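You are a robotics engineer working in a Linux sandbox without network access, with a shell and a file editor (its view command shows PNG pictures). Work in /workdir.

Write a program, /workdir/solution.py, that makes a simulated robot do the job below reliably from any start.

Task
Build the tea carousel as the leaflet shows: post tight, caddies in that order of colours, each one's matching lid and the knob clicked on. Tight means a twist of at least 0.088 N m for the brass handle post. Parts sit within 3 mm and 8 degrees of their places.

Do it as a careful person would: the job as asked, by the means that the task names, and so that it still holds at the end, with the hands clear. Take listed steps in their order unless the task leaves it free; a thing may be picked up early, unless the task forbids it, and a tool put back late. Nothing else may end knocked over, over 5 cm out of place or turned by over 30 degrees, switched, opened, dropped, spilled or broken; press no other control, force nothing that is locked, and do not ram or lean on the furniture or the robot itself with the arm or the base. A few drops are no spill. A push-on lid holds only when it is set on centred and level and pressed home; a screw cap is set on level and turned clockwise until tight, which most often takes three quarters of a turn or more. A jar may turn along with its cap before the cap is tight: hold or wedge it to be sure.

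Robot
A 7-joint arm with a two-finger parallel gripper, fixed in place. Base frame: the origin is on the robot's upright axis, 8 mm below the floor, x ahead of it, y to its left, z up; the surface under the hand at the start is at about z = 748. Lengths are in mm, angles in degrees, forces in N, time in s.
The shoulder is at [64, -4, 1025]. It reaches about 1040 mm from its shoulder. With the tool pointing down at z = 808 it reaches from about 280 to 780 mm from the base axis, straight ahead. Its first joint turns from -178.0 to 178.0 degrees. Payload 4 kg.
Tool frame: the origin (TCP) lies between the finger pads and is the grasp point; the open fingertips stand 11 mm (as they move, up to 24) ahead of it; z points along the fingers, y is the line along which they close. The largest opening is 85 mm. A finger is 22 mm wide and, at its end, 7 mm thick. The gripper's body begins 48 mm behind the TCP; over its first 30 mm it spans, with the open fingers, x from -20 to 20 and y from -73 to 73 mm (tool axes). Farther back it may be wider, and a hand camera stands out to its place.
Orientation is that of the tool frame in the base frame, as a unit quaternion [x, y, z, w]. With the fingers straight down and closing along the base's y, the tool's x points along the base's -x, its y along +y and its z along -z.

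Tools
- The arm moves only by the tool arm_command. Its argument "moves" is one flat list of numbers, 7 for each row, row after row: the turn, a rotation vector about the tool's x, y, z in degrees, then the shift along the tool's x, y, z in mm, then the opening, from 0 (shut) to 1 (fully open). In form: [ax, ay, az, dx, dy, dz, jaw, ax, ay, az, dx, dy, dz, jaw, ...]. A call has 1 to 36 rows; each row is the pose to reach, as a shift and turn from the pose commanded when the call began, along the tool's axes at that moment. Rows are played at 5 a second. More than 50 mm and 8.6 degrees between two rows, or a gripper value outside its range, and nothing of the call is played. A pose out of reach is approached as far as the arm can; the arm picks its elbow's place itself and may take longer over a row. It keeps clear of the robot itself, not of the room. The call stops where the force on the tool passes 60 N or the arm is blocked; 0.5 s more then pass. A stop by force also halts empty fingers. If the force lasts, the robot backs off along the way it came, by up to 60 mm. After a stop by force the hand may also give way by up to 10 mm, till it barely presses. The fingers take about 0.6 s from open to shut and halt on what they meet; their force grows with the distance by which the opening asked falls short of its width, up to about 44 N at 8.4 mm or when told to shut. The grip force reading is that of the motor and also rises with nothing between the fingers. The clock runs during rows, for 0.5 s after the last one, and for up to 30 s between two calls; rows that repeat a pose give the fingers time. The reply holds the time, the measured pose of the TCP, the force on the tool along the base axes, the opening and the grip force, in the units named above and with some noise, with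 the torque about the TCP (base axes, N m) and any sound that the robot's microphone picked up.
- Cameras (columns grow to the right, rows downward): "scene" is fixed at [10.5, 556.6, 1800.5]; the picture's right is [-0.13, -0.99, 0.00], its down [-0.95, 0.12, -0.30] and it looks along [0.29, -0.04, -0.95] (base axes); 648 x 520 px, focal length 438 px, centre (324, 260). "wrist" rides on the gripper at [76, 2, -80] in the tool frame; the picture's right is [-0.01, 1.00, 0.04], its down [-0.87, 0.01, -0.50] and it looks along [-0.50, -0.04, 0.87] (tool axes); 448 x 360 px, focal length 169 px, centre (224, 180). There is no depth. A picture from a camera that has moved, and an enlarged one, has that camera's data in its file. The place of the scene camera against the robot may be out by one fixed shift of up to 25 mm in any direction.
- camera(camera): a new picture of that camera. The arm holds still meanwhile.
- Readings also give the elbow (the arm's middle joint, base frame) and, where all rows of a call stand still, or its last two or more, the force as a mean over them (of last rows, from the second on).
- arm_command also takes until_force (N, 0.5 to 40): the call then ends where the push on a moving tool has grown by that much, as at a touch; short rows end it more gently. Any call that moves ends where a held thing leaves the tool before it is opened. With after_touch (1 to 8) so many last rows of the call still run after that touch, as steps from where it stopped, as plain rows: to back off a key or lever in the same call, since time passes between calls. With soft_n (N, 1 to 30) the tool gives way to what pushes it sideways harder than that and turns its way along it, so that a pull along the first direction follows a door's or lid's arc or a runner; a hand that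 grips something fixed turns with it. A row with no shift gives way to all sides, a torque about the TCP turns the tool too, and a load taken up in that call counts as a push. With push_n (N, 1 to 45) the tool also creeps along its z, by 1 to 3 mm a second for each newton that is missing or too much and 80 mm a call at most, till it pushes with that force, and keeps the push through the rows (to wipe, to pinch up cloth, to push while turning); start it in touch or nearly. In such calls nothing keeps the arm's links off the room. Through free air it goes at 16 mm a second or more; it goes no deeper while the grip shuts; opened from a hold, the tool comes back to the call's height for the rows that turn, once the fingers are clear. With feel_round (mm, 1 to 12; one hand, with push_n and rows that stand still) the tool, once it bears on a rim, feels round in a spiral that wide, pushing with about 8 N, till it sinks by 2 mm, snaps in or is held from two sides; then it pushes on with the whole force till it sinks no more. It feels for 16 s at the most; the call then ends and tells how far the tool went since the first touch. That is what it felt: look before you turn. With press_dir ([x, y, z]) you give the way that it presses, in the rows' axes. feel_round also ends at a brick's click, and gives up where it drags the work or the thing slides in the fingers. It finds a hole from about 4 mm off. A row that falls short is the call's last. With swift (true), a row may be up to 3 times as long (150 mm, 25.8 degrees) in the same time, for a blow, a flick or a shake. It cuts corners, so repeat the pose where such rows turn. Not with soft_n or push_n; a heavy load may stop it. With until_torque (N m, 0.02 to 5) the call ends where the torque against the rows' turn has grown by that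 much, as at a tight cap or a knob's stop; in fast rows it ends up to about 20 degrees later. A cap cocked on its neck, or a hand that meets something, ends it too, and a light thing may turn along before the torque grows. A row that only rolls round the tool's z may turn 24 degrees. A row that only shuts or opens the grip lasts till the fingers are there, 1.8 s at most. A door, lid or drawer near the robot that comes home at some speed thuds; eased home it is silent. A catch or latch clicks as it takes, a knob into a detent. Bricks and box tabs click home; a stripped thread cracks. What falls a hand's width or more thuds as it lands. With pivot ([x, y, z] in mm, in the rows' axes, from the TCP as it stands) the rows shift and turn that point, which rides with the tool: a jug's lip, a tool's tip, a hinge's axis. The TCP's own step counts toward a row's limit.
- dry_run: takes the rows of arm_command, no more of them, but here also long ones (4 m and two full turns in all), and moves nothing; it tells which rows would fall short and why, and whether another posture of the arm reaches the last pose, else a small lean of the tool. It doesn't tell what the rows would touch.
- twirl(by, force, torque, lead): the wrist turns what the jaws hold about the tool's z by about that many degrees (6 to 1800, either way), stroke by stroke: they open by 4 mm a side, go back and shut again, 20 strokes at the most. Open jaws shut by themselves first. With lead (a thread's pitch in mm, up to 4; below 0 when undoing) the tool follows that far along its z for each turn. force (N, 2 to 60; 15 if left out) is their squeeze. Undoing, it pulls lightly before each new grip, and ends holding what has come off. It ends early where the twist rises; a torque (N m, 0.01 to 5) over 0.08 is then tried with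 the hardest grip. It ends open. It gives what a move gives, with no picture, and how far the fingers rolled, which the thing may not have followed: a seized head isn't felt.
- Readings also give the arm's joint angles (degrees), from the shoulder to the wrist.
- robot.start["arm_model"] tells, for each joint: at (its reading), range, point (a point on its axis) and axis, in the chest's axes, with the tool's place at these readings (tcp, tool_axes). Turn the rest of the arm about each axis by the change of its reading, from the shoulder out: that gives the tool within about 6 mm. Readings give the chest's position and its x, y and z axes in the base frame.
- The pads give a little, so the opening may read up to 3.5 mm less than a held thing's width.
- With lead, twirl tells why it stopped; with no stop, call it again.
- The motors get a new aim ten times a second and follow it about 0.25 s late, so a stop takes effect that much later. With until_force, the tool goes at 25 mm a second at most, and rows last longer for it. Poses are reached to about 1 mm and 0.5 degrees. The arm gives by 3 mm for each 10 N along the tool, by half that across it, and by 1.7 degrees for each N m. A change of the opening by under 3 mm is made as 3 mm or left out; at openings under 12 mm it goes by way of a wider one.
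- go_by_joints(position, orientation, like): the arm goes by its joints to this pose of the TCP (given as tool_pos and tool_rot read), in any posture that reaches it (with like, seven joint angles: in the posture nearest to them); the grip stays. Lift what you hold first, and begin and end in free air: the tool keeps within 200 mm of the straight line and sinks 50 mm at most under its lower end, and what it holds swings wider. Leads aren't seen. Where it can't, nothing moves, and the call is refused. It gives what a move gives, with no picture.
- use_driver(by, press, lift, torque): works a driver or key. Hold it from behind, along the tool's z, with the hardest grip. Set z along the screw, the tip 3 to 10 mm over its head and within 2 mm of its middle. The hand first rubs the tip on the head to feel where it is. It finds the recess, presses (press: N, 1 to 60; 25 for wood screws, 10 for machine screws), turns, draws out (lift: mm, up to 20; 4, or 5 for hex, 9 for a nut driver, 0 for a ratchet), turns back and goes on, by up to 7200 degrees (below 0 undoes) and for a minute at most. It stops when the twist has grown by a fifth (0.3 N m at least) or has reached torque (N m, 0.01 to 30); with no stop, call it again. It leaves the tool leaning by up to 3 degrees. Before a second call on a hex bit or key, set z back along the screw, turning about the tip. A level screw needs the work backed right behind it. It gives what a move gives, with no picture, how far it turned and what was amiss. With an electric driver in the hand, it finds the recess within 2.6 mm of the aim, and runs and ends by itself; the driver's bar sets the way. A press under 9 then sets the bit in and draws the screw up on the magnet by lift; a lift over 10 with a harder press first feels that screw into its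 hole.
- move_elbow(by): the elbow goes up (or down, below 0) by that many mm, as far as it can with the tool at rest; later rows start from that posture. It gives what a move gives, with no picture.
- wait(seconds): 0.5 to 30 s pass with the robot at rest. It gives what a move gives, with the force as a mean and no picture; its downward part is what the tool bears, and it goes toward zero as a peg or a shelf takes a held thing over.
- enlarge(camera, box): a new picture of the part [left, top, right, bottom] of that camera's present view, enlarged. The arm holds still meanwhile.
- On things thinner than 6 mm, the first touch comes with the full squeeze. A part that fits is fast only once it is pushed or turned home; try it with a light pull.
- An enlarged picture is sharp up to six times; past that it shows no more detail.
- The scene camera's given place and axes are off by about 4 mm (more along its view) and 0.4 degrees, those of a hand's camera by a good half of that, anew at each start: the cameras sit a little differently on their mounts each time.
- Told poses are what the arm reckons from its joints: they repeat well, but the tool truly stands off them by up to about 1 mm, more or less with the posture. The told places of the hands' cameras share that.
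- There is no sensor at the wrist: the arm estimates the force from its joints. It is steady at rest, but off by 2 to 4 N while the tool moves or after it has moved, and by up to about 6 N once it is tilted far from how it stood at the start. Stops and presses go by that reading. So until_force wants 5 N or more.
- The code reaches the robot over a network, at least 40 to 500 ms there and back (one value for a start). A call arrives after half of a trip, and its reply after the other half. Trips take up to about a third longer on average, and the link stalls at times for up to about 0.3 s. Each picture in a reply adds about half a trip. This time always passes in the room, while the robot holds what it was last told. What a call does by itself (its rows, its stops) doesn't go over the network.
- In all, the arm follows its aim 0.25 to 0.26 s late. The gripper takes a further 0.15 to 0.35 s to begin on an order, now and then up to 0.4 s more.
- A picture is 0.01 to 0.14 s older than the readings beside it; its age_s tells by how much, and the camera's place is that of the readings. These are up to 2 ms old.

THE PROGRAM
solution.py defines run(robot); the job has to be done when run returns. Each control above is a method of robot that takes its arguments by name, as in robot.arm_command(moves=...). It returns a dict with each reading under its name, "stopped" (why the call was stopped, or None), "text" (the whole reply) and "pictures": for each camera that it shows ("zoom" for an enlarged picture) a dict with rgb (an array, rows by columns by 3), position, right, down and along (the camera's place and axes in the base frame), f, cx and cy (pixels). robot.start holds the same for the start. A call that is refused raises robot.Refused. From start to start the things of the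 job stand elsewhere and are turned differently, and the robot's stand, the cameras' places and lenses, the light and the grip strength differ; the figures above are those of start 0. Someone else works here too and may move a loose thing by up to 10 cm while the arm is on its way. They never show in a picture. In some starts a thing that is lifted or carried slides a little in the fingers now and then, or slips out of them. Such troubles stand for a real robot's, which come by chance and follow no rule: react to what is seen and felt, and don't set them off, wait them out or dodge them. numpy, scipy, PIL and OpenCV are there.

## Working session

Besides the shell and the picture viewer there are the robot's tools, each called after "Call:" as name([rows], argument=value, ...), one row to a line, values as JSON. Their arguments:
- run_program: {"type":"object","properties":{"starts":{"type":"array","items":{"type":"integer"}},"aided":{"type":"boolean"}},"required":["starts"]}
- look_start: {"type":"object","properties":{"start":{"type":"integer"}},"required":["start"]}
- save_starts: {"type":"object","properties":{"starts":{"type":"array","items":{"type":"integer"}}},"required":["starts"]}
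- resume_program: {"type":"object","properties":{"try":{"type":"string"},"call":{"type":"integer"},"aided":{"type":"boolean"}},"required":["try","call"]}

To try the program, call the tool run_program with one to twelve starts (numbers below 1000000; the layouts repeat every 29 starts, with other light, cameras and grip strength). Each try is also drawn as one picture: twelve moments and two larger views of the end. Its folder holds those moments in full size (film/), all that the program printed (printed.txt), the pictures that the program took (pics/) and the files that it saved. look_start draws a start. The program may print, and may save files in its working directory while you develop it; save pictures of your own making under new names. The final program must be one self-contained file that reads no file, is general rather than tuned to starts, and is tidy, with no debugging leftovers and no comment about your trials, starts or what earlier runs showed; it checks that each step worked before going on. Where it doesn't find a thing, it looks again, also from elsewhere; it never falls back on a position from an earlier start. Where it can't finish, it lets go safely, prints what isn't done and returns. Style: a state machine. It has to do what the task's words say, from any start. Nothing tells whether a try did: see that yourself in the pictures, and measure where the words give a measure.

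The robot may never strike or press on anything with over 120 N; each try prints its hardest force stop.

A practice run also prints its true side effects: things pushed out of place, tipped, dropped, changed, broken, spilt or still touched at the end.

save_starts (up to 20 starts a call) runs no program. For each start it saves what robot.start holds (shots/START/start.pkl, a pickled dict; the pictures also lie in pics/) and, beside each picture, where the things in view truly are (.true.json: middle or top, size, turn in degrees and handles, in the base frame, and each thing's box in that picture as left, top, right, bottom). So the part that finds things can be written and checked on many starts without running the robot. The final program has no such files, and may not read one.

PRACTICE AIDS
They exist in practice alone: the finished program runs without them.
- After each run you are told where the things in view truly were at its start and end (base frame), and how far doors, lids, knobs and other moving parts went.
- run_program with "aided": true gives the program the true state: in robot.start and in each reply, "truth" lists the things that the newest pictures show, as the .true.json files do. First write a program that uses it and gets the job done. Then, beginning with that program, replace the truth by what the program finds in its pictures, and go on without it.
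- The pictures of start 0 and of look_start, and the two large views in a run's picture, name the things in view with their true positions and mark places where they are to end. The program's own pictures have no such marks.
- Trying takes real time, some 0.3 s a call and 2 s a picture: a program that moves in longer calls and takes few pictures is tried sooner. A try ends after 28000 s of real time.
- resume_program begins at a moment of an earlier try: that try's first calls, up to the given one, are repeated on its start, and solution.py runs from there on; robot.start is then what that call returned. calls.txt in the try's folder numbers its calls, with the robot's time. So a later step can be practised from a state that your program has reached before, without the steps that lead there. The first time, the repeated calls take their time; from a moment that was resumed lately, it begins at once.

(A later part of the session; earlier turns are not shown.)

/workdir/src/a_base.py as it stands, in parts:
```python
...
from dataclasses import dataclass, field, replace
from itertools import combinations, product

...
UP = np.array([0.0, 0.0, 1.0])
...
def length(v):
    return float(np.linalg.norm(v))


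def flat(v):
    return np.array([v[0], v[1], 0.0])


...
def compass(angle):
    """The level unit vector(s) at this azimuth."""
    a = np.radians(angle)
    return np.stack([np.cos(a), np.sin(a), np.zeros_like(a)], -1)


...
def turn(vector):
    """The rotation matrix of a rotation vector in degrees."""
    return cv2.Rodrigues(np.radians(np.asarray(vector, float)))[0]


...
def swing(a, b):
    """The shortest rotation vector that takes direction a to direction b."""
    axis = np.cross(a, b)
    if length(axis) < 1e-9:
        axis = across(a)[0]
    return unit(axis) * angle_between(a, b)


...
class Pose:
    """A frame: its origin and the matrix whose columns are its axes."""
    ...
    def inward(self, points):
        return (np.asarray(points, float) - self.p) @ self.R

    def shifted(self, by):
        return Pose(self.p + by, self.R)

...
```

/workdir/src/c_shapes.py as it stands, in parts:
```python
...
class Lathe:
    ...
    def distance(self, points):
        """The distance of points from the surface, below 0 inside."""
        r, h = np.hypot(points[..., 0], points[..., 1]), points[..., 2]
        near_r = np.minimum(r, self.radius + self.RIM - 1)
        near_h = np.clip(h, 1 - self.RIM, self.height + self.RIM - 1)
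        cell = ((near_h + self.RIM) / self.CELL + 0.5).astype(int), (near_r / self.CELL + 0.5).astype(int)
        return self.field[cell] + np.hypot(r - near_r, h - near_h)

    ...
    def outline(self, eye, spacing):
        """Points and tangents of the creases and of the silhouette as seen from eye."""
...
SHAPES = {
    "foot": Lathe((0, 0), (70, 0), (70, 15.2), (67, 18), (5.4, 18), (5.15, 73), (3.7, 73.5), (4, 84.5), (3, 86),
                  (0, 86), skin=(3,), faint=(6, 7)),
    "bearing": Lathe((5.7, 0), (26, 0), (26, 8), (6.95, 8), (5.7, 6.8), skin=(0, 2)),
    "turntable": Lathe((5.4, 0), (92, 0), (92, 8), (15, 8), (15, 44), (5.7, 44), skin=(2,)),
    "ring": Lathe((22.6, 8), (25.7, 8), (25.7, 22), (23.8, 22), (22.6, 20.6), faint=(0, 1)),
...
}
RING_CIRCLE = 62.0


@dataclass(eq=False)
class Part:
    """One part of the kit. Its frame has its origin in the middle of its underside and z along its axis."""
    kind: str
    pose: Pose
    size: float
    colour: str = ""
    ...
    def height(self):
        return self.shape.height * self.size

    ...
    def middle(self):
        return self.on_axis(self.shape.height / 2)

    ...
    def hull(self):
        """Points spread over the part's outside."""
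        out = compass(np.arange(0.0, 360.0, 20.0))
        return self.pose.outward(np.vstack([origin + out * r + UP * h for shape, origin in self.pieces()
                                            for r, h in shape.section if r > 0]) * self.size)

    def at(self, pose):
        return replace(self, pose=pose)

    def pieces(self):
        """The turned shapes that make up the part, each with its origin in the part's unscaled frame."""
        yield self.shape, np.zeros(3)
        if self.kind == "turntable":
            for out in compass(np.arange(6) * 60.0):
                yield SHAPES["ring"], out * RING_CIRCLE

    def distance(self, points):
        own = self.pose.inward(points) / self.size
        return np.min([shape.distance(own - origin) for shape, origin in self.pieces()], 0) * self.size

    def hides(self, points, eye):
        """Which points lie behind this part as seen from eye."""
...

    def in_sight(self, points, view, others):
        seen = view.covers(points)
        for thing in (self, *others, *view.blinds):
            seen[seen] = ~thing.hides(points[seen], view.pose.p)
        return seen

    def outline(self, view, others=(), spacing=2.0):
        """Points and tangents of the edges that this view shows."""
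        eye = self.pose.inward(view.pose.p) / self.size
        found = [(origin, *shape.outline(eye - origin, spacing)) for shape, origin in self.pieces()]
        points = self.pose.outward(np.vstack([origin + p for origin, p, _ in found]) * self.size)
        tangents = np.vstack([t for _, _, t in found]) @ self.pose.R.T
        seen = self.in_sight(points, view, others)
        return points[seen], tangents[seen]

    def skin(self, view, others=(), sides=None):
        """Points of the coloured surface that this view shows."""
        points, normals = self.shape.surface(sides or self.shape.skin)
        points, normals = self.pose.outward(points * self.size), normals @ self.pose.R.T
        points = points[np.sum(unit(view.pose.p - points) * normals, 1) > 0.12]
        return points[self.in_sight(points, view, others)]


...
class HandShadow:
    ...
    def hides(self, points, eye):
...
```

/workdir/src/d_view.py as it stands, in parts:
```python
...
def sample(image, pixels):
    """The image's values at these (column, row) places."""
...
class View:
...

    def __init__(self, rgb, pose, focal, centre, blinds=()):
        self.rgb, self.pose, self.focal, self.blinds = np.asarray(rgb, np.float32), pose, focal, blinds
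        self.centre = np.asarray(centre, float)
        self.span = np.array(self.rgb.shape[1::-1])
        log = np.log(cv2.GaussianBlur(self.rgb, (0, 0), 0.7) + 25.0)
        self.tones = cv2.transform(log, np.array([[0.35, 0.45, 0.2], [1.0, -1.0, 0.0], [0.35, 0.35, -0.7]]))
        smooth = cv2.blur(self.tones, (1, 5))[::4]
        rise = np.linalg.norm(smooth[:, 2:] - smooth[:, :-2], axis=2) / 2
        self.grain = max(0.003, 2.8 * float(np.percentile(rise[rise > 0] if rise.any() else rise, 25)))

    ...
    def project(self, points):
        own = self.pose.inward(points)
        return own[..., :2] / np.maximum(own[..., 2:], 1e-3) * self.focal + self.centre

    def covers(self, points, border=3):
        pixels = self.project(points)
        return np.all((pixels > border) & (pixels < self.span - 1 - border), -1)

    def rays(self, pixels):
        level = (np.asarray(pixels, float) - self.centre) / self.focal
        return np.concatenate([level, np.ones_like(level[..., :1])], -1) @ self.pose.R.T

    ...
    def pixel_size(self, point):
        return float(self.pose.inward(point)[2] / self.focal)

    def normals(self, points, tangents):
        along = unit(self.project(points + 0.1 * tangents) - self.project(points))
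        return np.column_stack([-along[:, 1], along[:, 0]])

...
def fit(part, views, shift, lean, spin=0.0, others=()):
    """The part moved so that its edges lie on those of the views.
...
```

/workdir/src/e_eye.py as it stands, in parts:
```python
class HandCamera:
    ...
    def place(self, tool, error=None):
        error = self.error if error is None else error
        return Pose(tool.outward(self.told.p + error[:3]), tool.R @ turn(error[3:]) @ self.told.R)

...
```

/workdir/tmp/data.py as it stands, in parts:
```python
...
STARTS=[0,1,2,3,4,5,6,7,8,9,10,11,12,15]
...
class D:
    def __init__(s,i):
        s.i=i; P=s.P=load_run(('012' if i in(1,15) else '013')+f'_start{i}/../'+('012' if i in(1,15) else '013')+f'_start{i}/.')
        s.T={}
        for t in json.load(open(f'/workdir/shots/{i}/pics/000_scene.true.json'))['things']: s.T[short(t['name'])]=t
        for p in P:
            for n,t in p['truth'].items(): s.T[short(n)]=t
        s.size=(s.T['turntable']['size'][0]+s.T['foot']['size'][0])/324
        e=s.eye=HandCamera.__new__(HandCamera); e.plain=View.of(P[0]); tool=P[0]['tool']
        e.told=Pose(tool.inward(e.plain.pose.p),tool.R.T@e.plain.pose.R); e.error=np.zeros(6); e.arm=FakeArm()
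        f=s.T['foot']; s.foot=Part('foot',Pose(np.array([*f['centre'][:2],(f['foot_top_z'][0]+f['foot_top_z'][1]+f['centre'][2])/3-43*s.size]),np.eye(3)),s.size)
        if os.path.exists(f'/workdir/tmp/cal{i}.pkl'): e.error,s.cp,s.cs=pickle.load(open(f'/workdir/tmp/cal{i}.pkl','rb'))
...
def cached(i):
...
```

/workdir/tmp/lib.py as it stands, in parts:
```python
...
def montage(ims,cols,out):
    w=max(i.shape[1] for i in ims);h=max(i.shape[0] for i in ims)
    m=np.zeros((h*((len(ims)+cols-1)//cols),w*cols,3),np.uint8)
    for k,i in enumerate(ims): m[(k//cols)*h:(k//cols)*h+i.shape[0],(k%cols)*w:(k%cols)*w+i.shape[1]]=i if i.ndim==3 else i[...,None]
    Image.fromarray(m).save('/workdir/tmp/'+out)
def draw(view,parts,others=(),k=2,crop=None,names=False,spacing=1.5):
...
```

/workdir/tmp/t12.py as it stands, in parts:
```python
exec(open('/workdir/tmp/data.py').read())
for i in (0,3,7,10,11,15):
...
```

```bash
cd /workdir && python3 - <<'E'
s=open('src/c_shapes.py').read()
s=s.replace('''RING_CIRCLE = 62.0
''','''RING_CIRCLE = 62.0

# Colours of faces turned up, as shares of the marble's white; SHADE is what a side face keeps of them.
PAINTS = {"red": (0.85, 0.29, 0.29), "yellow": (1.10, 0.94, 0.30), "green": (0.29, 0.69, 0.44),
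          "blue": (0.28, 0.48, 0.87), "white": (1.10, 1.12, 1.14), "black": (0.30, 0.31, 0.33)}
MATERIALS = {"foot": (1.0, 1.0, 1.0), "bearing": (0.60, 0.73, 0.84), "turntable": (0.39, 0.30, 0.25),
             "post": (0.70, 0.58, 0.15), "knob": (0.39, 0.30, 0.25)}
SHADE = np.array([0.65, 0.57, 0.50])
''')
s=s.replace('''    def pieces(self):''','''    def resting(self, axis, place):
        """The part with this axis, its middle over place and its lowest point at place's height."""
        part = self.at(Pose(np.zeros(3), turn(swing(self.axis, axis)) @ self.pose.R))
        return part.at(part.pose.shifted(place - flat(part.middle) - UP * part.lowest))

    def pieces(self):''')
open('src/c_shapes.py','w').write(s)
s=open('src/d_view.py').read()
s=s.replace('''    def __init__(self, rgb, pose, focal, centre, blinds=()):
        self.rgb, self.pose, self.focal, self.blinds = np.asarray(rgb, np.float32), pose, focal, blinds
        self.centre = np.asarray(centre, float)
''','''    def __init__(self, rgb, pose, focal, centre):
        self.rgb, self.pose, self.focal, self.centre = np.asarray(rgb, np.float32), pose, focal, np.array(centre)
        self.blinds = ()
        self.white = np.full(3, 180.0)
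''')
s=s.replace('''    def normals(self, points, tangents):''','''    def colours(self, points):
        return sample(self.rgb, self.project(points)) / self.white

    def normals(self, points, tangents):''')
open('src/d_view.py','w').write(s)
E
cat > src/d_zfind.py <<'E'

# ---------------------------------------------------------------- finding parts in a picture

def tint(colours):
    """Lightness and two hues, scaled so that 1 is a usual difference between pictures of one paint."""
    return np.log(np.asarray(colours) + 0.06) @ np.array([[1.1, 6.0, 3.0], [1.4, -6.0, 3.0], [0.6, 0.0, -6.0]])


def unlikeness(colours, paint):
    """How far colours lie from a paint, be it lit or shaded."""
    lit, to_shade = tint(paint), tint(paint * SHADE) - tint(paint)
    off = tint(colours) - lit
    return np.linalg.norm(off - np.clip(off @ to_shade / (to_shade @ to_shade), 0, 1)[..., None] * to_shade, axis=-1)


def likeness(colours, paints):
    return np.exp(-np.min([unlikeness(colours, paint) for paint in paints], 0) ** 2 / 4.5)


def grid(middle, reach, step):
    """Level places round middle, as rows (y) by columns (x)."""
    x, y = np.meshgrid(*[np.arange(-reach, reach + step / 2, step)] * 2)
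    return middle + np.dstack([x, y, np.zeros_like(x)])


def postures(part, tilts):
    """The part at the origin in each way that it may rest at these tilts."""
    if part.kind == "turntable":
        return [part.at(Pose(np.zeros(3), turn(UP * yaw))) for yaw in np.arange(0.0, 60.0, 5.0)]
    counts = [max(1, round(36 * np.sin(np.radians(tilt)))) for tilt in tilts]
    return [part.resting(turn(hinge * tilt) @ UP, np.zeros(3))
            for tilt, count in zip(tilts, counts) for hinge in compass(np.arange(count) * 360.0 / count)]


def overlap(a, b):
    """Whether two parts could not both be where they are said to be."""
    return bool(length(a.middle - b.middle) < 0.7 * min(a.extent, b.extent)
                or a.distance(b.hull()).min() < -3.5 or b.distance(a.hull()).min() < -3.5)


class Search:
    """Tries a part at many places of the bench and tells where the picture's edges and colours agree with it."""

    STEP, PATCH = 2.5, 20

    def __init__(self, view, middle, reach, known=()):
        self.view, self.known = view, known
        dx, dy = (cv2.Sobel(view.tones, cv2.CV_32F, *order) / 8 for order in ((1, 0), (0, 1)))
        strokes = np.dstack([np.sum(dx * dx - dy * dy, 2), np.sum(2 * dx * dy, 2)])
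        rise = np.sqrt(np.linalg.norm(strokes, axis=2)) + 1e-6
        weight = np.clip((rise - view.grain) / (rise + 3 * view.grain), 0, 1) / rise ** 2
        self.strokes = cv2.GaussianBlur(strokes * weight[..., None], (0, 0), 1.0 / view.pixel_size(middle))
        self.places = grid(middle, reach, self.STEP)
        self.open = view.covers(self.places) & (np.linalg.norm(self.places - middle, axis=2) < reach)

    def scores(self, models, paints):
        """(score, part) for the best place of each model in each patch of the bench that has the colour."""
        first, wanted = models[0], self.open
        if paints and not (first.kind == "caddy" and first.tilt < 30):
            like = likeness(self.view.colours(self.places + UP * min(first.middle[2], first.radius)), paints)
            wanted = wanted & (cv2.GaussianBlur(like, (0, 0), 0.5 * first.radius / self.STEP) > 0.22)
        for row, column in product(range(0, len(wanted), self.PATCH), repeat=2):
            patch = np.s_[row:row + self.PATCH, column:column + self.PATCH]
            places = self.places[patch][wanted[patch]]
            for model in models if len(places) else ():
                shifts = places - places.mean(0)
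                there = model.at(model.pose.shifted(places.mean(0)))
                points, tangents = there.outline(self.view, spacing=max(4.0, model.extent / 7))
                if len(points) > 15:
                    nx, ny = self.view.normals(points, tangents).T
                    found = sample(self.strokes, self.view.project(points + shifts[:, None]))
                    merit = (found[..., 0] @ (nx * nx - ny * ny) + found[..., 1] @ (2 * nx * ny)) / (len(points) + 6)
                    yield merit.max(), there.at(there.pose.shifted(shifts[merit.argmax()]))

    def guesses(self, models, paints, count):
        """The likeliest poses, fitted to the picture, best first."""
        rough = []
        for score, part in sorted(self.scores(models, paints), key=lambda pair: -pair[0]):
            if score < 0.1 or len(rough) == count:
                break
            again = any(length(part.middle - other.middle) < 0.5 * part.extent and part.axis @ other.axis > 0.7
                        for other in rough)
            if not again and not any(overlap(part, other) for other in self.known):
                part.quality = score
                rough.append(part)
        return rough

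E
cat > tmp/t13.py <<'E'
exec(open('/workdir/tmp/data.py').read())
import time
def near(T,p):
    n=min(T,key=lambda n:length(np.array(T[n]['centre'])-p.middle)); d=length(np.array(T[n]['centre'])-p.middle); return n,d
for i in map(int,sys.argv[1:]):
    T,foot,view=cached(i); v=view(0); v.white=np.percentile(sample(v.rgb,v.project(foot.skin(v))),65,axis=0)
    known=[foot]; t=time.time(); S=Search(v,foot.pose.p-UP*4,520,known); print('start',i)
    for kind,tilt,n in(('turntable',0,1),('lid',0,6),('caddy',0,6),('bearing',0,1),('knob',0,1),('post',95,1)):
        t=time.time(); paints=[MATERIALS[kind]] if n==1 else list(PAINTS.values())
        G=S.guesses(postures(Part(kind,foot.pose,foot.size),[tilt]),paints,n+2); o=[]
        for g in G:
            f=fit(g,[v],(3,3,4),1 if kind=='turntable' else 5,3); nm,d=near(T,f); ok=nm.endswith(kind) and d<12
            o.append(f"{'' if ok else '!'}{g.quality*100:.0f}/{f.quality*100:.0f}"+('' if ok or d>25 else '@'+nm.replace(' ','_')))
            if ok and not any(overlap(f,k) for k in known): known.append(f)
        print(' ',kind[:4],f'{time.time()-t:.0f}s',*o,end=' |')
    print()
E
export OMP_NUM_THREADS=1 OPENBLAS_NUM_THREADS=1; (python3 tmp/t13.py 0 1 2 3 4 5 6 > tmp/o1 2>&1 & python3 tmp/t13.py 7 8 9 10 11 12 15 > tmp/o2 2>&1; wait); cat tmp/o1 tmp/o2
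```

```text
start 0
  turn 40s 64/62 !21/19 !21/19 |  lid 1s !69/53 !68/52 !67/48 !67/54 !67/50 !66/49 !66/61 !63/65 |  cadd 2s 65/55 !63/45 60/61 59/63 58/58 56/59 !56/52@yellow_lid !50/39@green_lid |  bear 1s 57/79 !51/56 !50/58 |  knob 1s !36/36 !34/39 !34/26 |  post 1s !22/27@yellow_lid 22/37 !21/13@yellow_lid |
start 1
  turn 36s 55/63 !18/18 !18/18 |  lid 2s !60/60 !60/60 !60/75 !59/62 !55/59@yellow_caddy 55/59 54/57 !54/38 |  cadd 3s 60/70 59/58 56/62 55/59 53/62 !44/51 !44/47 !41/47 |  bear 1s 43/61 !33/46 !24/22@white_lid |  knob 1s !30/25 !30/24 !29/23 |  post 1s 15/34 !12/11@yellow_lid !12/6@yellow_lid |
start 2
  turn 30s 61/75 !20/23 !19/22 |  lid 1s !63/62 61/68 !60/41 58/63 57/72 !57/38 !57/45 !57/40 |  cadd 2s 64/74 61/61 58/65 54/54 53/50 49/54 !37/28 !34/26 |  bear 1s 54/67 !48/43 !47/48 |  knob 1s 42/70 !37/29 !36/28 |  post 1s 24/42 !23/30 !23/18@post |
start 3
  turn 38s 69/70 !24/20 !23/21 |  lid 2s !69/53 !69/66 !68/61 67/55 !67/62 67/65 !67/40 66/63 |  cadd 3s 68/57 67/68 65/63 62/64 59/54 !54/47@yellow_lid !49/67 !44/39 |  bear 1s 59/69 !45/50 !34/27 |  knob 1s !43/31 !41/31 !40/30 |  post 1s 30/34 !16/15@yellow_lid !15/14@yellow_lid |
start 4
  turn 34s 62/63 !22/18 !21/18 |  lid 1s 67/49 !66/43 !66/60 !65/44 !65/65 !64/44 !64/40 !64/39 |  cadd 2s 63/60 63/53 63/61 62/55 61/60 !60/50@green_lid 54/52 !50/59 |  bear 1s 53/59 !32/27 !30/31@white_lid |  knob 1s !42/35 40/66 !38/27 |  post 1s !19/12@yellow_lid 19/36 17/28 |
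start 5
  turn 28s 53/64 !16/18 !16/18 |  lid 2s !56/61 !56/59 !55/57@green_caddy !54/59@black_caddy 51/53 50/58 50/55 !48/39 |  cadd 3s 55/61 53/65 51/63 50/57 46/53 37/47 !37/43@red_lid !33/47 |  bear 1s 49/67 !32/45 !20/22@white_lid |  knob 1s !29/31 28/61 !26/34 |  post 1s 15/29 !15/19 !14/19 |
start 6
  turn 36s 65/65 !22/19 !21/18 |  lid 2s !67/45 !67/49 !66/67 !66/45 !65/46 !65/46 !65/57 !64/66 |  cadd 3s 63/67 61/64 58/60 58/68 57/60 !57/53@blue_lid !50/38 49/56 |  bear 1s 48/75 !33/31@white_lid !32/28 |  knob 1s 41/74 !38/29 !36/24 |  post 1s 22/42 !15/20 14/23 |
start 7
  turn 37s 59/68 !19/20 !19/20 |  lid 2s !59/47 !59/47 !58/53 !58/42 !58/46 !58/53 !58/59 !57/34 |  cadd 2s 61/73 58/67 58/65 53/68 !45/43@red_lid 44/56 !43/35@yellow_lid !39/31 |  bear 1s 46/63 !46/44 !46/49 |  knob 1s !35/35 !34/25 !34/26 |  post 1s 26/36 !16/11@yellow_caddy !15/13 |
start 8
  turn 33s 57/72 !18/21 !18/21 |  lid 2s !60/63 !60/55 !57/61 55/78 !55/46 !54/47 !54/59 !54/40 |  cadd 3s 58/72 55/71 55/72 54/76 !43/43@green_lid !37/35 !35/35 !34/38 |  bear 1s 51/63 !26/30 !25/28@green_lid |  knob 1s !31/27 !31/28 !30/29 |  post 1s 22/43 !14/28 !13/33 |
start 9
  turn 40s 63/66 !21/18 !21/19 |  lid 2s !65/46 !65/48 !65/44 !64/56 !64/62 !64/44 64/57 !63/41 |  cadd 3s 65/55 61/57 60/63 58/59 50/52 46/38 !45/37 !45/34 |  bear 1s 58/65 !32/27@white_lid !32/28 |  knob 1s !40/28 !38/30 !37/28 |  post 1s 23/42 !16/14 !15/16@yellow_lid |
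start 10
  turn 21s 65/67 !21/18 !20/19 |  lid 2s !69/64 !69/67 !68/51 !68/49 !68/51 !67/48 !67/54 !67/51 |  cadd 3s 68/58 66/56 62/55 !62/51@green_lid 59/57 55/42 53/56 !52/55@yellow_lid |  bear 1s 57/70 !51/57 !50/58 |  knob 1s 38/75 !38/30 !36/40 |  post 1s !22/30@post !18/28@post 17/42 |
start 11
  turn 35s 63/69 !21/19 !20/20 |  lid 1s 68/56 !65/59@blue_caddy !65/64 !64/44 !63/75 !63/43 !63/43 62/54 |  cadd 2s 64/70 62/59 61/62 60/58 53/52 !51/52@yellow_lid !50/62 !48/48@white_lid |  bear 1s 55/66 !48/49 !46/48 |  knob 1s !39/29 !38/31 36/62 |  post 1s !18/24 17/33 !13/36 |
start 12
  turn 33s 61/63 !21/19 !20/18 |  lid 2s !63/64 !63/59 !62/56@green_caddy !62/41 !62/38 !61/56 61/57 !61/39 |  cadd 3s 65/61 63/59 59/60 58/54 52/74 !49/46@blue_lid !48/46 47/47 |  bear 1s 57/65 !44/45 !31/30@white_lid |  knob 1s !36/31 !36/32 !34/31 |  post 1s 25/43 !15/19 !14/18 |
start 15
  turn 39s 58/63 !20/18 !19/18 |  lid 2s !70/63 !68/62 !64/45 !64/57 !63/43 !63/44 !62/58@black_caddy !62/56@green_caddy |  cadd 3s 70/70 68/65 61/68 61/61 60/63 !57/50 55/58 !50/45 |  bear 1s 58/60 !48/48 !34/31@white_lid |  knob 1s !36/26 !36/25 !33/24 |  post 1s 27/38 !19/17@yellow_lid !14/12@post |
```

```bash
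cd /workdir && python3 - <<'E'
s=open('src/d_zfind.py').read()
s=s[:s.index('def overlap(')]+'''def overlap(a, b):
    """Whether two loose parts could not both be where they are said to be."""
    for one, other in ((a, b), (b, a)):
        x, y, z = one.pose.inward(other.middle + 0.6 * (other.hull() - other.middle)).T
        if np.any((np.hypot(x, y) < one.radius) & (z > -4) & (z < one.height + 4)):
            return True
    return False


def paint_match(part, view, others=()):
    """The colour that the part shows best, and how well (0 to 1); no colour where too little of it shows."""
    points = part.skin(view, others)
    if len(points) < 14:
        return "", 0.5
    colours = view.colours(points)
    matches = {name: float(likeness(colours, [paint]).mean()) for name, paint in paints_of(part.kind).items()}
    return max(matches.items(), key=lambda pair: pair[1])


def paints_of(kind):
    return {"": MATERIALS[kind]} if kind in MATERIALS else PAINTS


class Search:
    """Tries a part at many places of the bench and tells where the picture's edges and colours agree with it."""

    STEP = 2.0

    def __init__(self, view, middle, reach):
        self.view, self.range = view, length(view.pose.p - middle)
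        dx, dy = (cv2.Sobel(view.tones, cv2.CV_32F, *order) / 8 for order in ((1, 0), (0, 1)))
        strokes = np.dstack([np.sum(dx * dx - dy * dy, 2), np.sum(2 * dx * dy, 2)])
        rise = np.sqrt(np.linalg.norm(strokes, axis=2)) + 1e-6
        sharp = np.maximum(rise - cv2.GaussianBlur(rise, (0, 0), 2.0) - 0.3 * view.grain, 0)
        strokes *= (sharp / (sharp + view.grain) / rise ** 2)[..., None]
        blur = max(1.0, 1.2 / view.pixel_size(middle))
        self.strokes = cv2.GaussianBlur(strokes, (0, 0), blur) * (blur + 0.3)
        self.places = grid(middle, reach, self.STEP)
        self.open = view.covers(self.places) & (np.linalg.norm(self.places - middle, axis=2) < reach)

    def merit(self, model, wanted):
        """How well the picture's edges follow the model's at each wanted place."""
        merit = np.zeros(wanted.shape)
        side = int(np.clip(3 * self.range / min(model.height, 60), 25, 150) / self.STEP)
        for row, column in product(range(0, len(wanted), side), repeat=2):
            patch = np.s_[row:row + side, column:column + side]
            places = self.places[patch][wanted[patch]]
            if len(places):
                there = model.at(model.pose.shifted(places.mean(0)))
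                points, tangents = there.outline(self.view, spacing=max(4.0, model.extent / 7))
                nx, ny = self.view.normals(points, tangents).T
                found = sample(self.strokes, self.view.project(points + (places - places.mean(0))[:, None]))
                along = found[..., 0] @ (nx * nx - ny * ny) + found[..., 1] @ (2 * nx * ny)
                merit[patch][wanted[patch]] = along / (len(points) + 15)
        return merit

    def guesses(self, models, paints, known=()):
        """Rough poses in which these models may be seen, the likeliest first."""
        first, wanted = models[0], self.open
        if first.kind != "caddy" or first.tilt > 30:
            like = likeness(self.view.colours(self.places + UP * min(first.middle[2], first.radius)), paints)
            wanted = wanted & (cv2.GaussianBlur(like, (0, 0), 0.5 * first.radius / self.STEP) > 0.22)
        merits = np.array([self.merit(model, wanted) for model in models], np.float32)
        best = merits.max(0)
        peaks = np.argwhere((best > 0.08) & (best == ndimage.maximum_filter(best, int(first.extent / self.STEP))))
        found = []
        for row, column in sorted(peaks, key=lambda peak: -best[tuple(peak)])[:60]:
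            model = models[merits[:, row, column].argmax()]
            part = model.at(model.pose.shifted(self.places[row, column]))
            if not any(overlap(part, other) for other in known):
                part.colour, match = paint_match(part, self.view, known)
                part.quality = float(best[row, column] * (match + 0.3))
                found.append(part)
        return sorted(found, key=lambda part: -part.quality)

'''
open('src/d_zfind.py','w').write(s)
s=open('tmp/t13.py').read()
s=s.replace(',520,known)',',520)').replace('paints,n+2); o=[]','paints,known)[:n+1]; o=[]').replace("{f.quality*100:.0f}\"","{f.quality*100:.0f}/{paint_match(f,v)[1]*10:.0f}\"").replace("print('start',i)","print(i,end=':')")
open('tmp/t13.py','w').write(s)
E
cat > tmp/par <<'E'
#!/bin/bash
export OMP_NUM_THREADS=1 OPENBLAS_NUM_THREADS=1; cd /workdir; (python3 $1 0 1 2 3 4 5 6 > tmp/o1 2>&1 & python3 $1 7 8 9 10 11 12 15 > tmp/o2 2>&1; wait); cat tmp/o1 tmp/o2
E
chmod +x tmp/par; tmp/par tmp/t13.py
```

```text
0:  turn 38s 65/62/7 !21/19/7 |  lid 2s 73/55/9 72/60/8 !65/64/8 64/55/9 61/69/7 !60/72/8 55/63/6 |  cadd 3s 61/51/9 57/58/8 53/61/6 52/63/6 48/55/5 34/59/4 !32/51/5 |  bear 1s 85/79/10 !28/29/7 |  knob 1s 56/71/9 !27/32/6 |  post 1s 14/37/5 !5/20/1 |
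1:  turn 32s 83/63/8 !22/18/7 |  lid 2s 81/57/9 !78/60/8 74/59/8 74/67/10 70/61/9 !66/75/6 !64/61/9 |  cadd 3s 70/59/7 60/70/5 59/62/6 52/59/7 48/53/10 48/63/4 !48/47/5 |  bear 1s 77/61/10 !23/20/7 |  knob 1s 53/59/9 !31/28/6 |  post 1s 13/33/3 !6/29/1 |
2:  turn 29s 70/75/7 !23/22/7 |  lid 1s 89/68/9 87/62/9 84/80/9 !82/61/8 81/72/8 !72/70/8 61/58/7 |  cadd 3s 82/61/8 81/64/7 76/54/9 71/74/7 67/54/6 60/51/6 !29/20/7 |  bear 1s 71/67/9 !30/30/6 |  knob 1s 68/70/8 !32/32/4 |  post 2s 23/43/4 !12/29/1 |
3:  turn 41s 84/70/8 !24/20/7 |  lid 2s 93/63/9 !89/65/8 88/55/8 87/65/9 !85/80/9 78/70/10 75/63/9 |  cadd 3s 75/57/8 74/54/9 72/62/7 71/63/7 61/68/7 !37/67/5 !29/18/9 |  bear 1s 93/69/10 !29/19/6 |  knob 1s 63/72/8 !33/36/5 |  post 1s 22/35/5 !7/26/1 |
4:  turn 42s 68/63/8 !19/18/7 |  lid 2s 82/53/9 75/66/8 !75/68/8 74/49/7 !72/74/8 69/60/10 !51/65/5 |  cadd 3s 77/52/10 67/53/7 60/55/7 59/61/5 56/60/5 40/61/3 !32/50/5 |  bear 1s 81/59/9 !30/26/6 |  knob 1s 54/66/8 !31/35/4 |  post 1s !4/23/1 |
5:  turn 34s 70/64/7 !19/18/7 |  lid 2s 76/57/9 !67/59/8@black_caddy 62/52/7 62/59/10 58/58/8 !52/64/6@blue_caddy !51/53/9 |  cadd 4s 64/47/10 47/63/5 46/53/6 45/61/6 43/57/4 34/65/3 !27/16/9 |  bear 1s 69/67/9 !19/17/9 |  knob 1s 46/61/8 !19/31/3 |  post 1s 17/29/5 !12/20/2 |
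6:  turn 39s 79/65/8 !23/18/8 |  lid 2s 89/61/9 !78/76/9 75/65/10 !75/67/7 74/64/8 73/62/7 66/68/7 |  cadd 3s 73/55/9 70/68/6 66/63/7 57/67/5 54/61/6 !44/44/5 36/60/3 |  bear 1s 89/75/10 !34/31/8 |  knob 1s 62/74/8 !30/27/5 |  post 1s 16/43/2 !7/21/1 |
7:  turn 36s 85/68/8 !25/19/7 |  lid 2s 88/69/8 81/56/8 !79/57/7 76/75/8 70/82/6 !62/62/9 !60/54/5 |  cadd 3s 86/64/8 78/56/10 71/68/7 66/73/5 56/67/6 !34/31/4 !32/20/8 |  bear 1s 62/63/8 !22/25/6 |  knob 1s 59/72/9 !39/34/6 |  post 1s 28/36/5 !7/21/1 |
8:  turn 30s 84/72/8 !24/20/7 |  lid 2s !79/61/7 !78/80/9 72/78/8 67/73/7 66/73/6 63/74/5 !59/59/5 |  cadd 3s 73/73/8 65/75/5 64/71/6 51/72/4 !37/38/4 !32/15/10 !31/20/6 |  bear 1s 86/63/9 !32/30/8 |  knob 1s 59/71/9 !34/33/6 |  post 1s 18/43/3 !9/33/1 |
9:  turn 37s 78/66/8 !22/19/7 |  lid 2s 89/57/9 84/66/9 84/59/9 80/66/9 !74/73/8 71/57/10 !69/64/8 |  cadd 3s 72/52/10 65/59/7 64/55/7 60/63/5 43/57/5 41/38/6 !37/44/4 |  bear 1s 85/64/10 !28/28/7 |  knob 1s 68/78/8 !25/31/5 |  post 1s 24/43/6 !7/20/1 |
10:  turn 21s 61/67/7 !19/18/7 |  lid 2s 88/60/10 81/62/9 70/61/10 !68/73/8 !64/63/8 58/66/8 57/57/6 |  cadd 3s 66/55/10 61/56/7 54/57/7 46/59/5 44/55/4 !33/44/3 33/43/3 |  bear 1s 81/70/10 !26/33/6 |  knob 1s 55/75/8 !27/29/6 |  post 1s 17/42/5 !10/29/2@post |
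11:  turn 39s 71/69/7 !22/20/7 |  lid 2s 78/54/9 77/56/8 75/61/10 !73/75/8 !69/76/9 58/68/6 !53/47/6 |  cadd 3s 78/52/10 63/57/7 55/71/5 53/59/6 !43/65/5 38/62/3 !35/51/5@yellow_lid |  bear 1s 78/66/10 !22/28/6 |  knob 1s 53/62/9 !35/36/7 |  post 1s 11/34/5 !7/24/1 |
12:  turn 38s 75/63/8 !22/20/6 |  lid 2s 86/65/9 79/56/9 78/67/9 75/57/8 74/57/10 !71/63/8 !63/61/8@black_caddy |  cadd 3s 76/48/10 70/61/6 60/58/7 46/73/5 42/54/3 !34/37/4 33/60/2 |  bear 1s 90/65/10 !27/26/7 |  knob 1s 54/63/8 !30/30/5 |  post 1s 26/44/6 !7/29/1 |
15:  turn 45s 67/63/7 !21/17/7 |  lid 2s 91/56/10 86/62/9 85/69/9 78/65/10 75/73/8 !72/58/8@black_caddy !69/64/6 |  cadd 3s 81/58/10 75/65/6 67/61/8 57/70/4 54/64/5 39/68/2 !32/43/5 |  bear 1s 93/60/10 !25/16/9 |  knob 1s 58/68/9 !31/28/5 |  post 1s 27/39/7 !12/15/3 |
```

```bash
cd /workdir && cat > tmp/t14.py <<'E'
exec(open('/workdir/tmp/data.py').read())
def near(T,p):
    n=min(T,key=lambda n:length(np.array(T[n]['centre'])-p.middle)); d=length(np.array(T[n]['centre'])-p.middle); return n,d
ims=[];ims2=[]
def crop(v,c): return cv2.resize(cv2.getRectSubPix(v.rgb.astype('u1'),(int(110/v.pixel_size(c)),)*2,tuple(map(float,v.project(c)))),(180,180))
for i in STARTS:
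    T,foot,view=cached(i); v=view(0); v.white=np.percentile(sample(v.rgb,v.project(foot.skin(v))),65,axis=0)
    c=np.array(T['post']['centre']); ims.append(crop(v,c))
    col=v.colours(grid(c,5,1)).reshape(-1,3); print(i,np.percentile(col,[20,50,85],axis=0).round(2).tolist())
    if i<7:
        S=Search(v,foot.pose.p-UP*4,520)
        for g in S.guesses(postures(Part('lid',foot.pose,foot.size),[0]),list(PAINTS.values()),[foot])[:7]:
            if near(T,g)[1]>25: ims2.append(crop(v,g.middle))
montage(ims+ims2[:14],7,'a.png')
E
python3 tmp/t14.py
```

```text
0 [[0.63, 0.57, 0.19], [0.68, 0.62, 0.21], [0.75, 0.66, 0.23]]
1 [[0.54, 0.46, 0.18], [0.58, 0.5, 0.2], [0.72, 0.65, 0.3]]
2 [[0.55, 0.47, 0.15], [0.62, 0.54, 0.19], [0.65, 0.57, 0.21]]
3 [[0.6, 0.49, 0.1], [0.69, 0.61, 0.16], [1.3, 1.16, 0.64]]
4 [[0.42, 0.35, 0.1], [0.48, 0.41, 0.14], [0.77, 0.66, 0.28]]
5 [[0.44, 0.35, 0.08], [0.6, 0.51, 0.16], [0.7, 0.63, 0.24]]
6 [[0.44, 0.39, 0.16], [0.5, 0.44, 0.19], [0.61, 0.51, 0.21]]
7 [[0.46, 0.42, 0.15], [0.63, 0.54, 0.2], [0.69, 0.59, 0.25]]
8 [[0.49, 0.42, 0.17], [0.69, 0.59, 0.25], [0.72, 0.64, 0.29]]
9 [[0.44, 0.38, 0.11], [0.54, 0.46, 0.14], [0.58, 0.5, 0.17]]
10 [[0.37, 0.33, 0.1], [0.48, 0.4, 0.11], [0.72, 0.66, 0.27]]
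11 [[0.49, 0.36, 0.1], [0.55, 0.46, 0.14], [0.7, 0.61, 0.24]]
12 [[0.52, 0.44, 0.1], [0.59, 0.5, 0.13], [0.82, 0.65, 0.19]]
15 [[0.68, 0.55, 0.16], [0.75, 0.61, 0.18], [0.8, 0.65, 0.19]]
```

View /workdir/tmp/a.png

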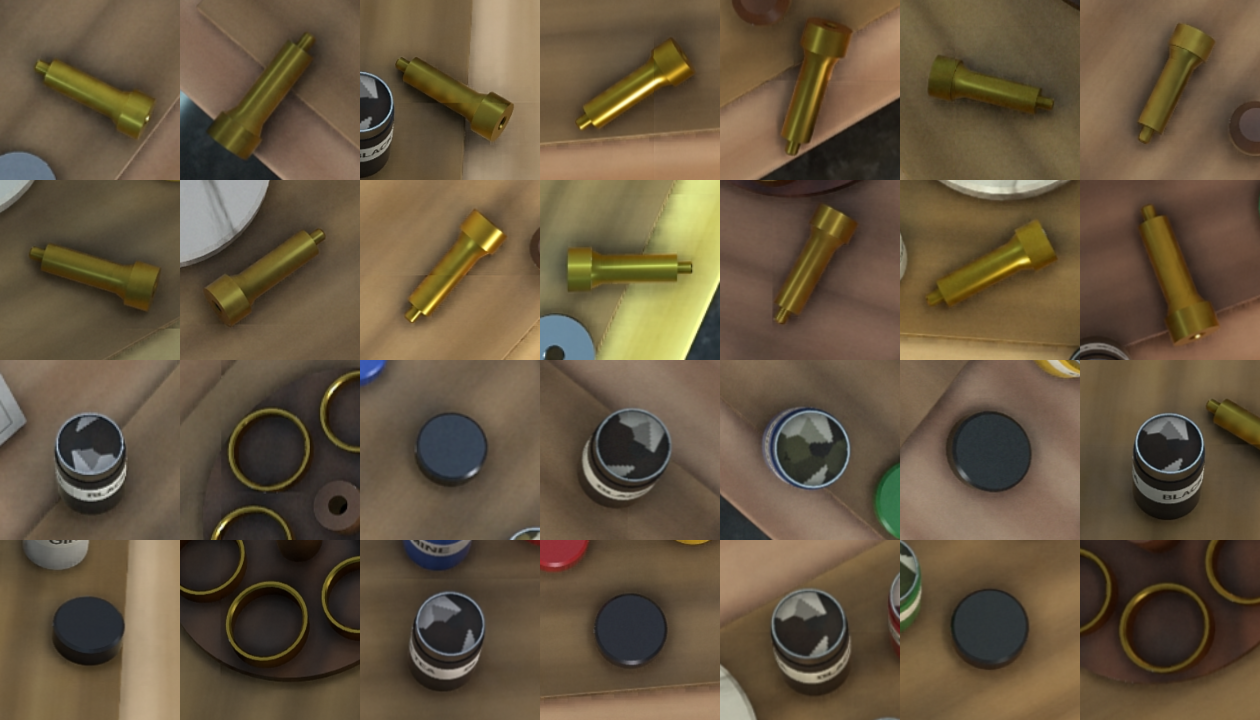

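```bash
cd /workdir && python3 - <<'E'
s=open('src/c_shapes.py').read()
s=s.replace("white; SHADE is what a side face keeps of them.","white; LIGHTS is what other faces keep of them.")
s=s.replace('"post": (0.70, 0.58, 0.15)','"post": (0.62, 0.53, 0.16)')
s=s.replace("SHADE = np.array([0.65, 0.57, 0.50])","""LIGHTS = np.array([(1.15, 1.15, 1.15), (0.95, 0.95, 0.95), (0.75, 0.75, 0.75), (0.82, 0.77, 0.72), (0.65, 0.57, 0.50),
                   (0.55, 0.53, 0.50)])""")
open('src/c_shapes.py','w').write(s)
s=open('src/d_zfind.py').read()
a=s.index('def unlikeness'); b=s.index('def grid')
s=s[:a]+'''def likeness(colours, paints):
    """How well (0 to 1) colours pass for one of these paints, be it lit or shaded."""
    tints = tint(colours)
    misses = [np.sum((tints - tint(paint * light)) ** 2, -1) for paint in paints for light in LIGHTS]
    return np.exp(-reduce(np.minimum, misses) / 4.0)


'''+s[b:]
s=s.replace('''    points = part.skin(view, others)
    if len(points) < 14:
        return "", 0.5
''','''    points = part.skin(view, others)
    if len(points) < 14:
        return "", 0.5 if part.kind == "caddy" else 0.0
''')
s=s.replace('''max(4.0, model.extent / 7))''','''max(4.0, model.extent / 6))''')
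s=s.replace('''        merits = np.array([self.merit(model, wanted) for model in models], np.float32)
''','''        if first.kind == "turntable":
            rim = self.merit(replace(first, kind="plate"), wanted)
            wanted = rim > 0.7 * rim.max()
        merits = np.array([self.merit(model, wanted) for model in models], np.float32)
''')
s=s.replace('''                part.quality = float(best[row, column] * (match + 0.3))
''','''                shown = np.mean([not any(o.hides(point[None], self.view.pose.p)[0] for o in known)
                                 for point in part.hull()[::17]])
                part.quality = float(best[row, column] * (match + 0.3) * (shown + 0.2))
''')
s=s.replace('''                shown = np.mean([not any(o.hides(point[None], self.view.pose.p)[0] for o in known)
                                 for point in part.hull()[::17]])
''','''                shown = self.view.shows(part.hull()[::5], known).mean()
''')
open('src/d_zfind.py','w').write(s)
s=open('src/c_shapes.py').read()
a=s.index('    def in_sight'); b=s.index('    def outline(self, view')
s=s[:a]+s[b:]
s=s.replace('self.in_sight(points, view, others)','view.shows(points, (self, *others))')
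s=s.replace('RING_CIRCLE = 62.0','SHAPES["plate"] = SHAPES["turntable"]  # the turntable without its rings\nRING_CIRCLE = 62.0')
open('src/c_shapes.py','w').write(s)
s=open('src/d_view.py').read()
s=s.replace('''    def rays(self''','''    def shows(self, points, things):
        """Which points are in the picture and not behind these things."""
        seen = self.covers(points)
        for thing in (*things, *self.blinds):
            seen[seen] = ~thing.hides(points[seen], self.pose.p)
        return seen

    def rays(self''')
open('src/d_view.py','w').write(s)
s=open('src/a_base.py').read()
s=s.replace('from itertools','from functools import reduce\nfrom itertools')
open('src/a_base.py','w').write(s)
E
cat > tmp/t13.py <<'E'
exec(open('/workdir/tmp/data.py').read())
import time
def near(T,p):
    n=min(T,key=lambda n:length(np.array(T[n]['centre'])-p.middle)); d=length(np.array(T[n]['centre'])-p.middle); return n,d
for i in map(int,sys.argv[1:]):
    T,foot,view=cached(i); v=view(0); v.white=np.percentile(sample(v.rgb,v.project(foot.skin(v))),65,axis=0)
    known=[foot]; t=time.time(); S=Search(v,foot.pose.p-UP*4,520); print(i,end=':')
    for kind,tilt,n in(('turntable',[0],1),('caddy',[0],6),('lid',[0],6),('bearing',[0],1),('knob',[0],1),('post',[95],1),('caddy',[20,55,90],2)):
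        t=time.time(); paints=[MATERIALS[kind]] if n==1 else [c for k,c in PAINTS.items() if k+' '+kind not in [q.name for q in known]]
        if not paints: continue
        G=S.guesses(postures(Part(kind,foot.pose,foot.size),tilt),paints,known)[:n+1]; o=[]
        for g in G:
            f=fit(g,[v],(3,3,4),1 if kind=='turntable' else 7,3); nm,d=near(T,f); ok=nm.endswith(kind) and d<12
            if f.name=='black lid' and d>25 and g.quality>.6: ok=True; nm=f.name
            o.append(f"{'' if ok else '!'}{g.quality*100:.0f}"+(f"/{f.quality*100:.0f}/t{f.tilt:.0f}" if tilt[0] else '')+('' if ok or d>25 else '@'+nm.replace(' ','_')))
            if ok and not any(overlap(f,k) for k in known): known.append(replace(f,colour=nm.split()[0] if ' ' in nm else ''))
        print(' ',kind[:4],f'{time.time()-t:.0f}s',*o,end=' |')
    print(); pickle.dump([(k.kind,k.pose.p,k.pose.R,k.size,k.colour) for k in known],open(f'/workdir/tmp/k{i}.pkl','wb'))
E
tmp/par tmp/t13.py
```

```text
Still running in the background as job /tmp/bash_jobs.1000/418f44f09643 (pid 2811).
```

```bash
cd /workdir; cat tmp/o1 tmp/o2; free -m; ps aux | grep t13 | head -3; ls tmp/k*
```

```text
               total        used        free      shared  buff/cache   available
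Mem:            3984        1190        2640          13         375        2794
Swap:              0           0           0
agent     2815  0.0  0.1   5260  4248 ?        S    09:08   0:00 /bin/bash tmp/par tmp/t13.py
agent     2816  0.0  0.0   5260  1956 ?        S    09:08   0:00 /bin/bash tmp/par tmp/t13.py
tmp/k0.pkl
tmp/k1.pkl
tmp/k10.pkl
tmp/k11.pkl
tmp/k12.pkl
tmp/k2.pkl
tmp/k3.pkl
tmp/k4.pkl
tmp/k7.pkl
tmp/k8.pkl
tmp/k9.pkl
```

```bash
cd /workdir; cat tmp/o1 tmp/o2; cat /tmp/bash_jobs.1000/418f44f09643/stderr
```

```text
0:  turn 2s 87 |  cadd 3s 71 67 65 60 59 !44 !41@red_lid |  lid 2s 87 83 76 71 71 64 !50 |  bear 1s 102 !27 |  knob 1s 67 !32 |  post 2s 21/36/t91 !11/31/t91 |  cadd 127s !57/50/t23@red_caddy !46/49/t55 !45/48/t55 |
1:  turn 2s 105 |  cadd 3s 81 71 67 63 !57 57 !55 |  lid 2s 94 87 85 83 76 60 56 |  bear 1s 91 !29 |  knob 1s 64 !37 |  post 2s 21/34/t88 !10/29/t95 |  cadd 124s !43/33/t90 !43/48/t90 !40/24/t90 |
2:  turn 1s 93 |  cadd 3s 98 96 95 82 77 71 !40 |  lid 2s 108 105 101 97 88 69 !55 |  bear 1s 84 !26 |  knob 1s 81 !28 |  post 2s 34/43/t93 !14/18/t100 |
3:  turn 2s 108 |  cadd 3s 89 87 85 83 70 !51@blue_lid !48 |  lid 2s 111 104 103 102 94 89 !58 |  bear 1s 110 !35 |  knob 1s 75 !39 |  post 2s 24/35/t94 !14/33/t92 |  cadd 130s 67/58/t55 !62/36/t90 !47/36/t90 |
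4:  turn 2s 87 |  cadd 3s 89 83 70 68 64 !59@green_lid !55 |  lid 2s 95 89 85 85 82 !54 !47 |  bear 1s 102 !32 |  knob 1s 64 !36 |  post 2s !10/10/t96 !9/38/t87 |  cadd 120s 57/58/t16 !49/48/t93 !47/41/t92 |
5:  turn 1s 89 |  cadd 3s 75 55 55 53 !52@green_lid 48 !43 |  lid 2s 90 74 72 69 63 !53@green_caddy 48 |  bear 1s 88 !29@green_caddy |  knob 1s 55 !22 |  post 2s 21/29/t96 !17/19/t100 |  cadd 124s 57/65/t17 !44/21/t52 !44/25/t49 |
6:  turn 1s 101 |  cadd 3s 87 82 81 !65@blue_lid 64 64 !52 |  lid 2s 104 92 89 88 85 79 !57 |  bear 1s 107 !29 |  knob 1s 74 !35 |  post 1s 26/43/t100 !11/30/t94 |  cadd 121s 79/51/t16 !55/42/t91 !47/40/t91 |
7:  turn 2s 109 |  cadd 3s 103 90 82 74 64 !48@red_lid !41 |  lid 2s 101 95 92 80 76 66 !60 |  bear 1s 80 !25 |  knob 1s 71 !46 |  post 2s 41/36/t91 !12/22/t98 |  cadd 111s 80/60/t89 !50/21/t53 !50/28/t53 |
8:  turn 2s 109 |  cadd 3s 93 74 73 61 !54 !47@blue_lid !45 |  lid 2s 92 81 80 76 73 65 !54 |  bear 1s 100 !29 |  knob 1s 70 !40 |  post 2s 28/43/t95 !13/21/t94 |  cadd 116s 71/61/t89 51/58/t89 !49/30/t46 |
9:  turn 2s 100 |  cadd 3s 84 76 75 69 !51@white_lid 50 47 |  lid 2s 107 100 100 95 86 85 !50 |  bear 1s 102 !30 |  knob 1s 82 !29 |  post 2s 27/43/t93 !14/18/t96 |
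10:  turn 1s 81 |  cadd 3s 79 73 !65@green_lid 62 54 51 39 |  lid 2s 105 96 84 80 68 67 !47 |  bear 1s 96 !24 |  knob 1s 66 !32 |  post 1s 24/43/t97 !11/32/t88 |
11:  turn 2s 95 |  cadd 3s 90 75 65 !64@blue_lid 61 !51 !50@white_lid |  lid 2s 90 90 89 86 68 58 !58 |  bear 1s 93 !31 |  knob 1s 65 !42 |  post 1s 14/33/t95 !8/21/t92 |  cadd 136s 76/60/t89 55/56/t17 !45/43/t88 |
12:  turn 2s 95 |  cadd 3s 88 80 69 !52@blue_lid 51 48 !42 |  lid 2s 100 94 93 88 87 85 !56@green_caddy |  bear 1s 106 !27 |  knob 1s 65 !36 |  post 2s 30/44/t94 !7/19/t95 |  cadd 110s 63/60/t18 !47/39/t92 !47/40/t92 |
15:  turn 1s 89 |  cadd 3s 94 86 82 65 65 !59 !48 |  lid 2s 107 102 99 92 88 74 !64@green_caddy |  bear 1s 108 !30 |  knob 1s 68 !37 |  post 1s 32/39/t96 !15/16/t91 |  cadd 111s 68/61/t22 !47/41/t85 !46/35/t88 |
```

```bash
cd /workdir && cat >> tmp/data.py <<'E'
def setup(i,k=0):
    T,foot,view=cached(i); v=view(k)
    if len(foot.skin(v)): v.white=np.percentile(sample(v.rgb,v.project(foot.skin(v))),65,axis=0)
    known=[Part(a,Pose(p,R),s,c) for a,p,R,s,c in pickle.load(open(f'/workdir/tmp/k{i}.pkl','rb'))]
    return T,foot,v,known
E
cat > tmp/t14.py <<'E'
exec(open('/workdir/tmp/data.py').read())
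ims=[]
for i in (4,11,5):
    T,foot,v,known=setup(i); c=np.array(T['post']['centre']); print(T['post'])
    S=Search(v,np.r_[c[:2],foot.pose.p[2]-4],60); M=postures(Part('post',foot.pose,foot.size),[95])
    G=S.guesses(M,[MATERIALS['post']]); print([(round(g.quality,2),(g.middle-c).round(),overlap(g,known[-1]),[k.name for k in known if overlap(g,k)]) for g in G])
    u=v.project(c).astype(int); sl=np.s_[u[1]-100:u[1]+100,u[0]-100:u[0]+100]
    ims+=[cv2.resize(draw(v,G[:1],k=1)[sl],None,fx=1.5,fy=1.5),cv2.resize(np.clip(np.linalg.norm(S.strokes,axis=2)[sl]*250,0,255).astype('u1'),None,fx=1.5,fy=1.5)]
montage(ims,6,'a.png')
E
python3 tmp/t14.py
```

```text
{'name': 'brass handle post', 'centre': [331.0, 475.0, 757.0], 'size': [29.0, 29.0, 83.0], 'yaw': -166.0, 'tilt': 104, 'foot_top_z': [729.0, 785.0]}
[(0.22, array([ 0., -2.,  2.]), False, []), (0.08, array([ 38., -14.,   2.]), False, ['knob'])]
{'name': 'brass handle post', 'centre': [203.0, 607.0, 751.0], 'size': [27.0, 27.0, 76.0], 'yaw': -152.0, 'tilt': 95, 'foot_top_z': [735.0, 768.0]}
[(0.16, array([ 0.,  2., -2.]), False, ['post']), (0.08, array([24., 32., -2.]), False, ['turntable', 'post'])]
{'name': 'brass handle post', 'centre': [88.0, 561.0, 761.0], 'size': [26.0, 26.0, 75.0], 'yaw': -2.0, 'tilt': 95, 'foot_top_z': [744.0, 777.0]}
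[(0.23, array([ 2.,  2., -2.]), False, ['post'])]
```

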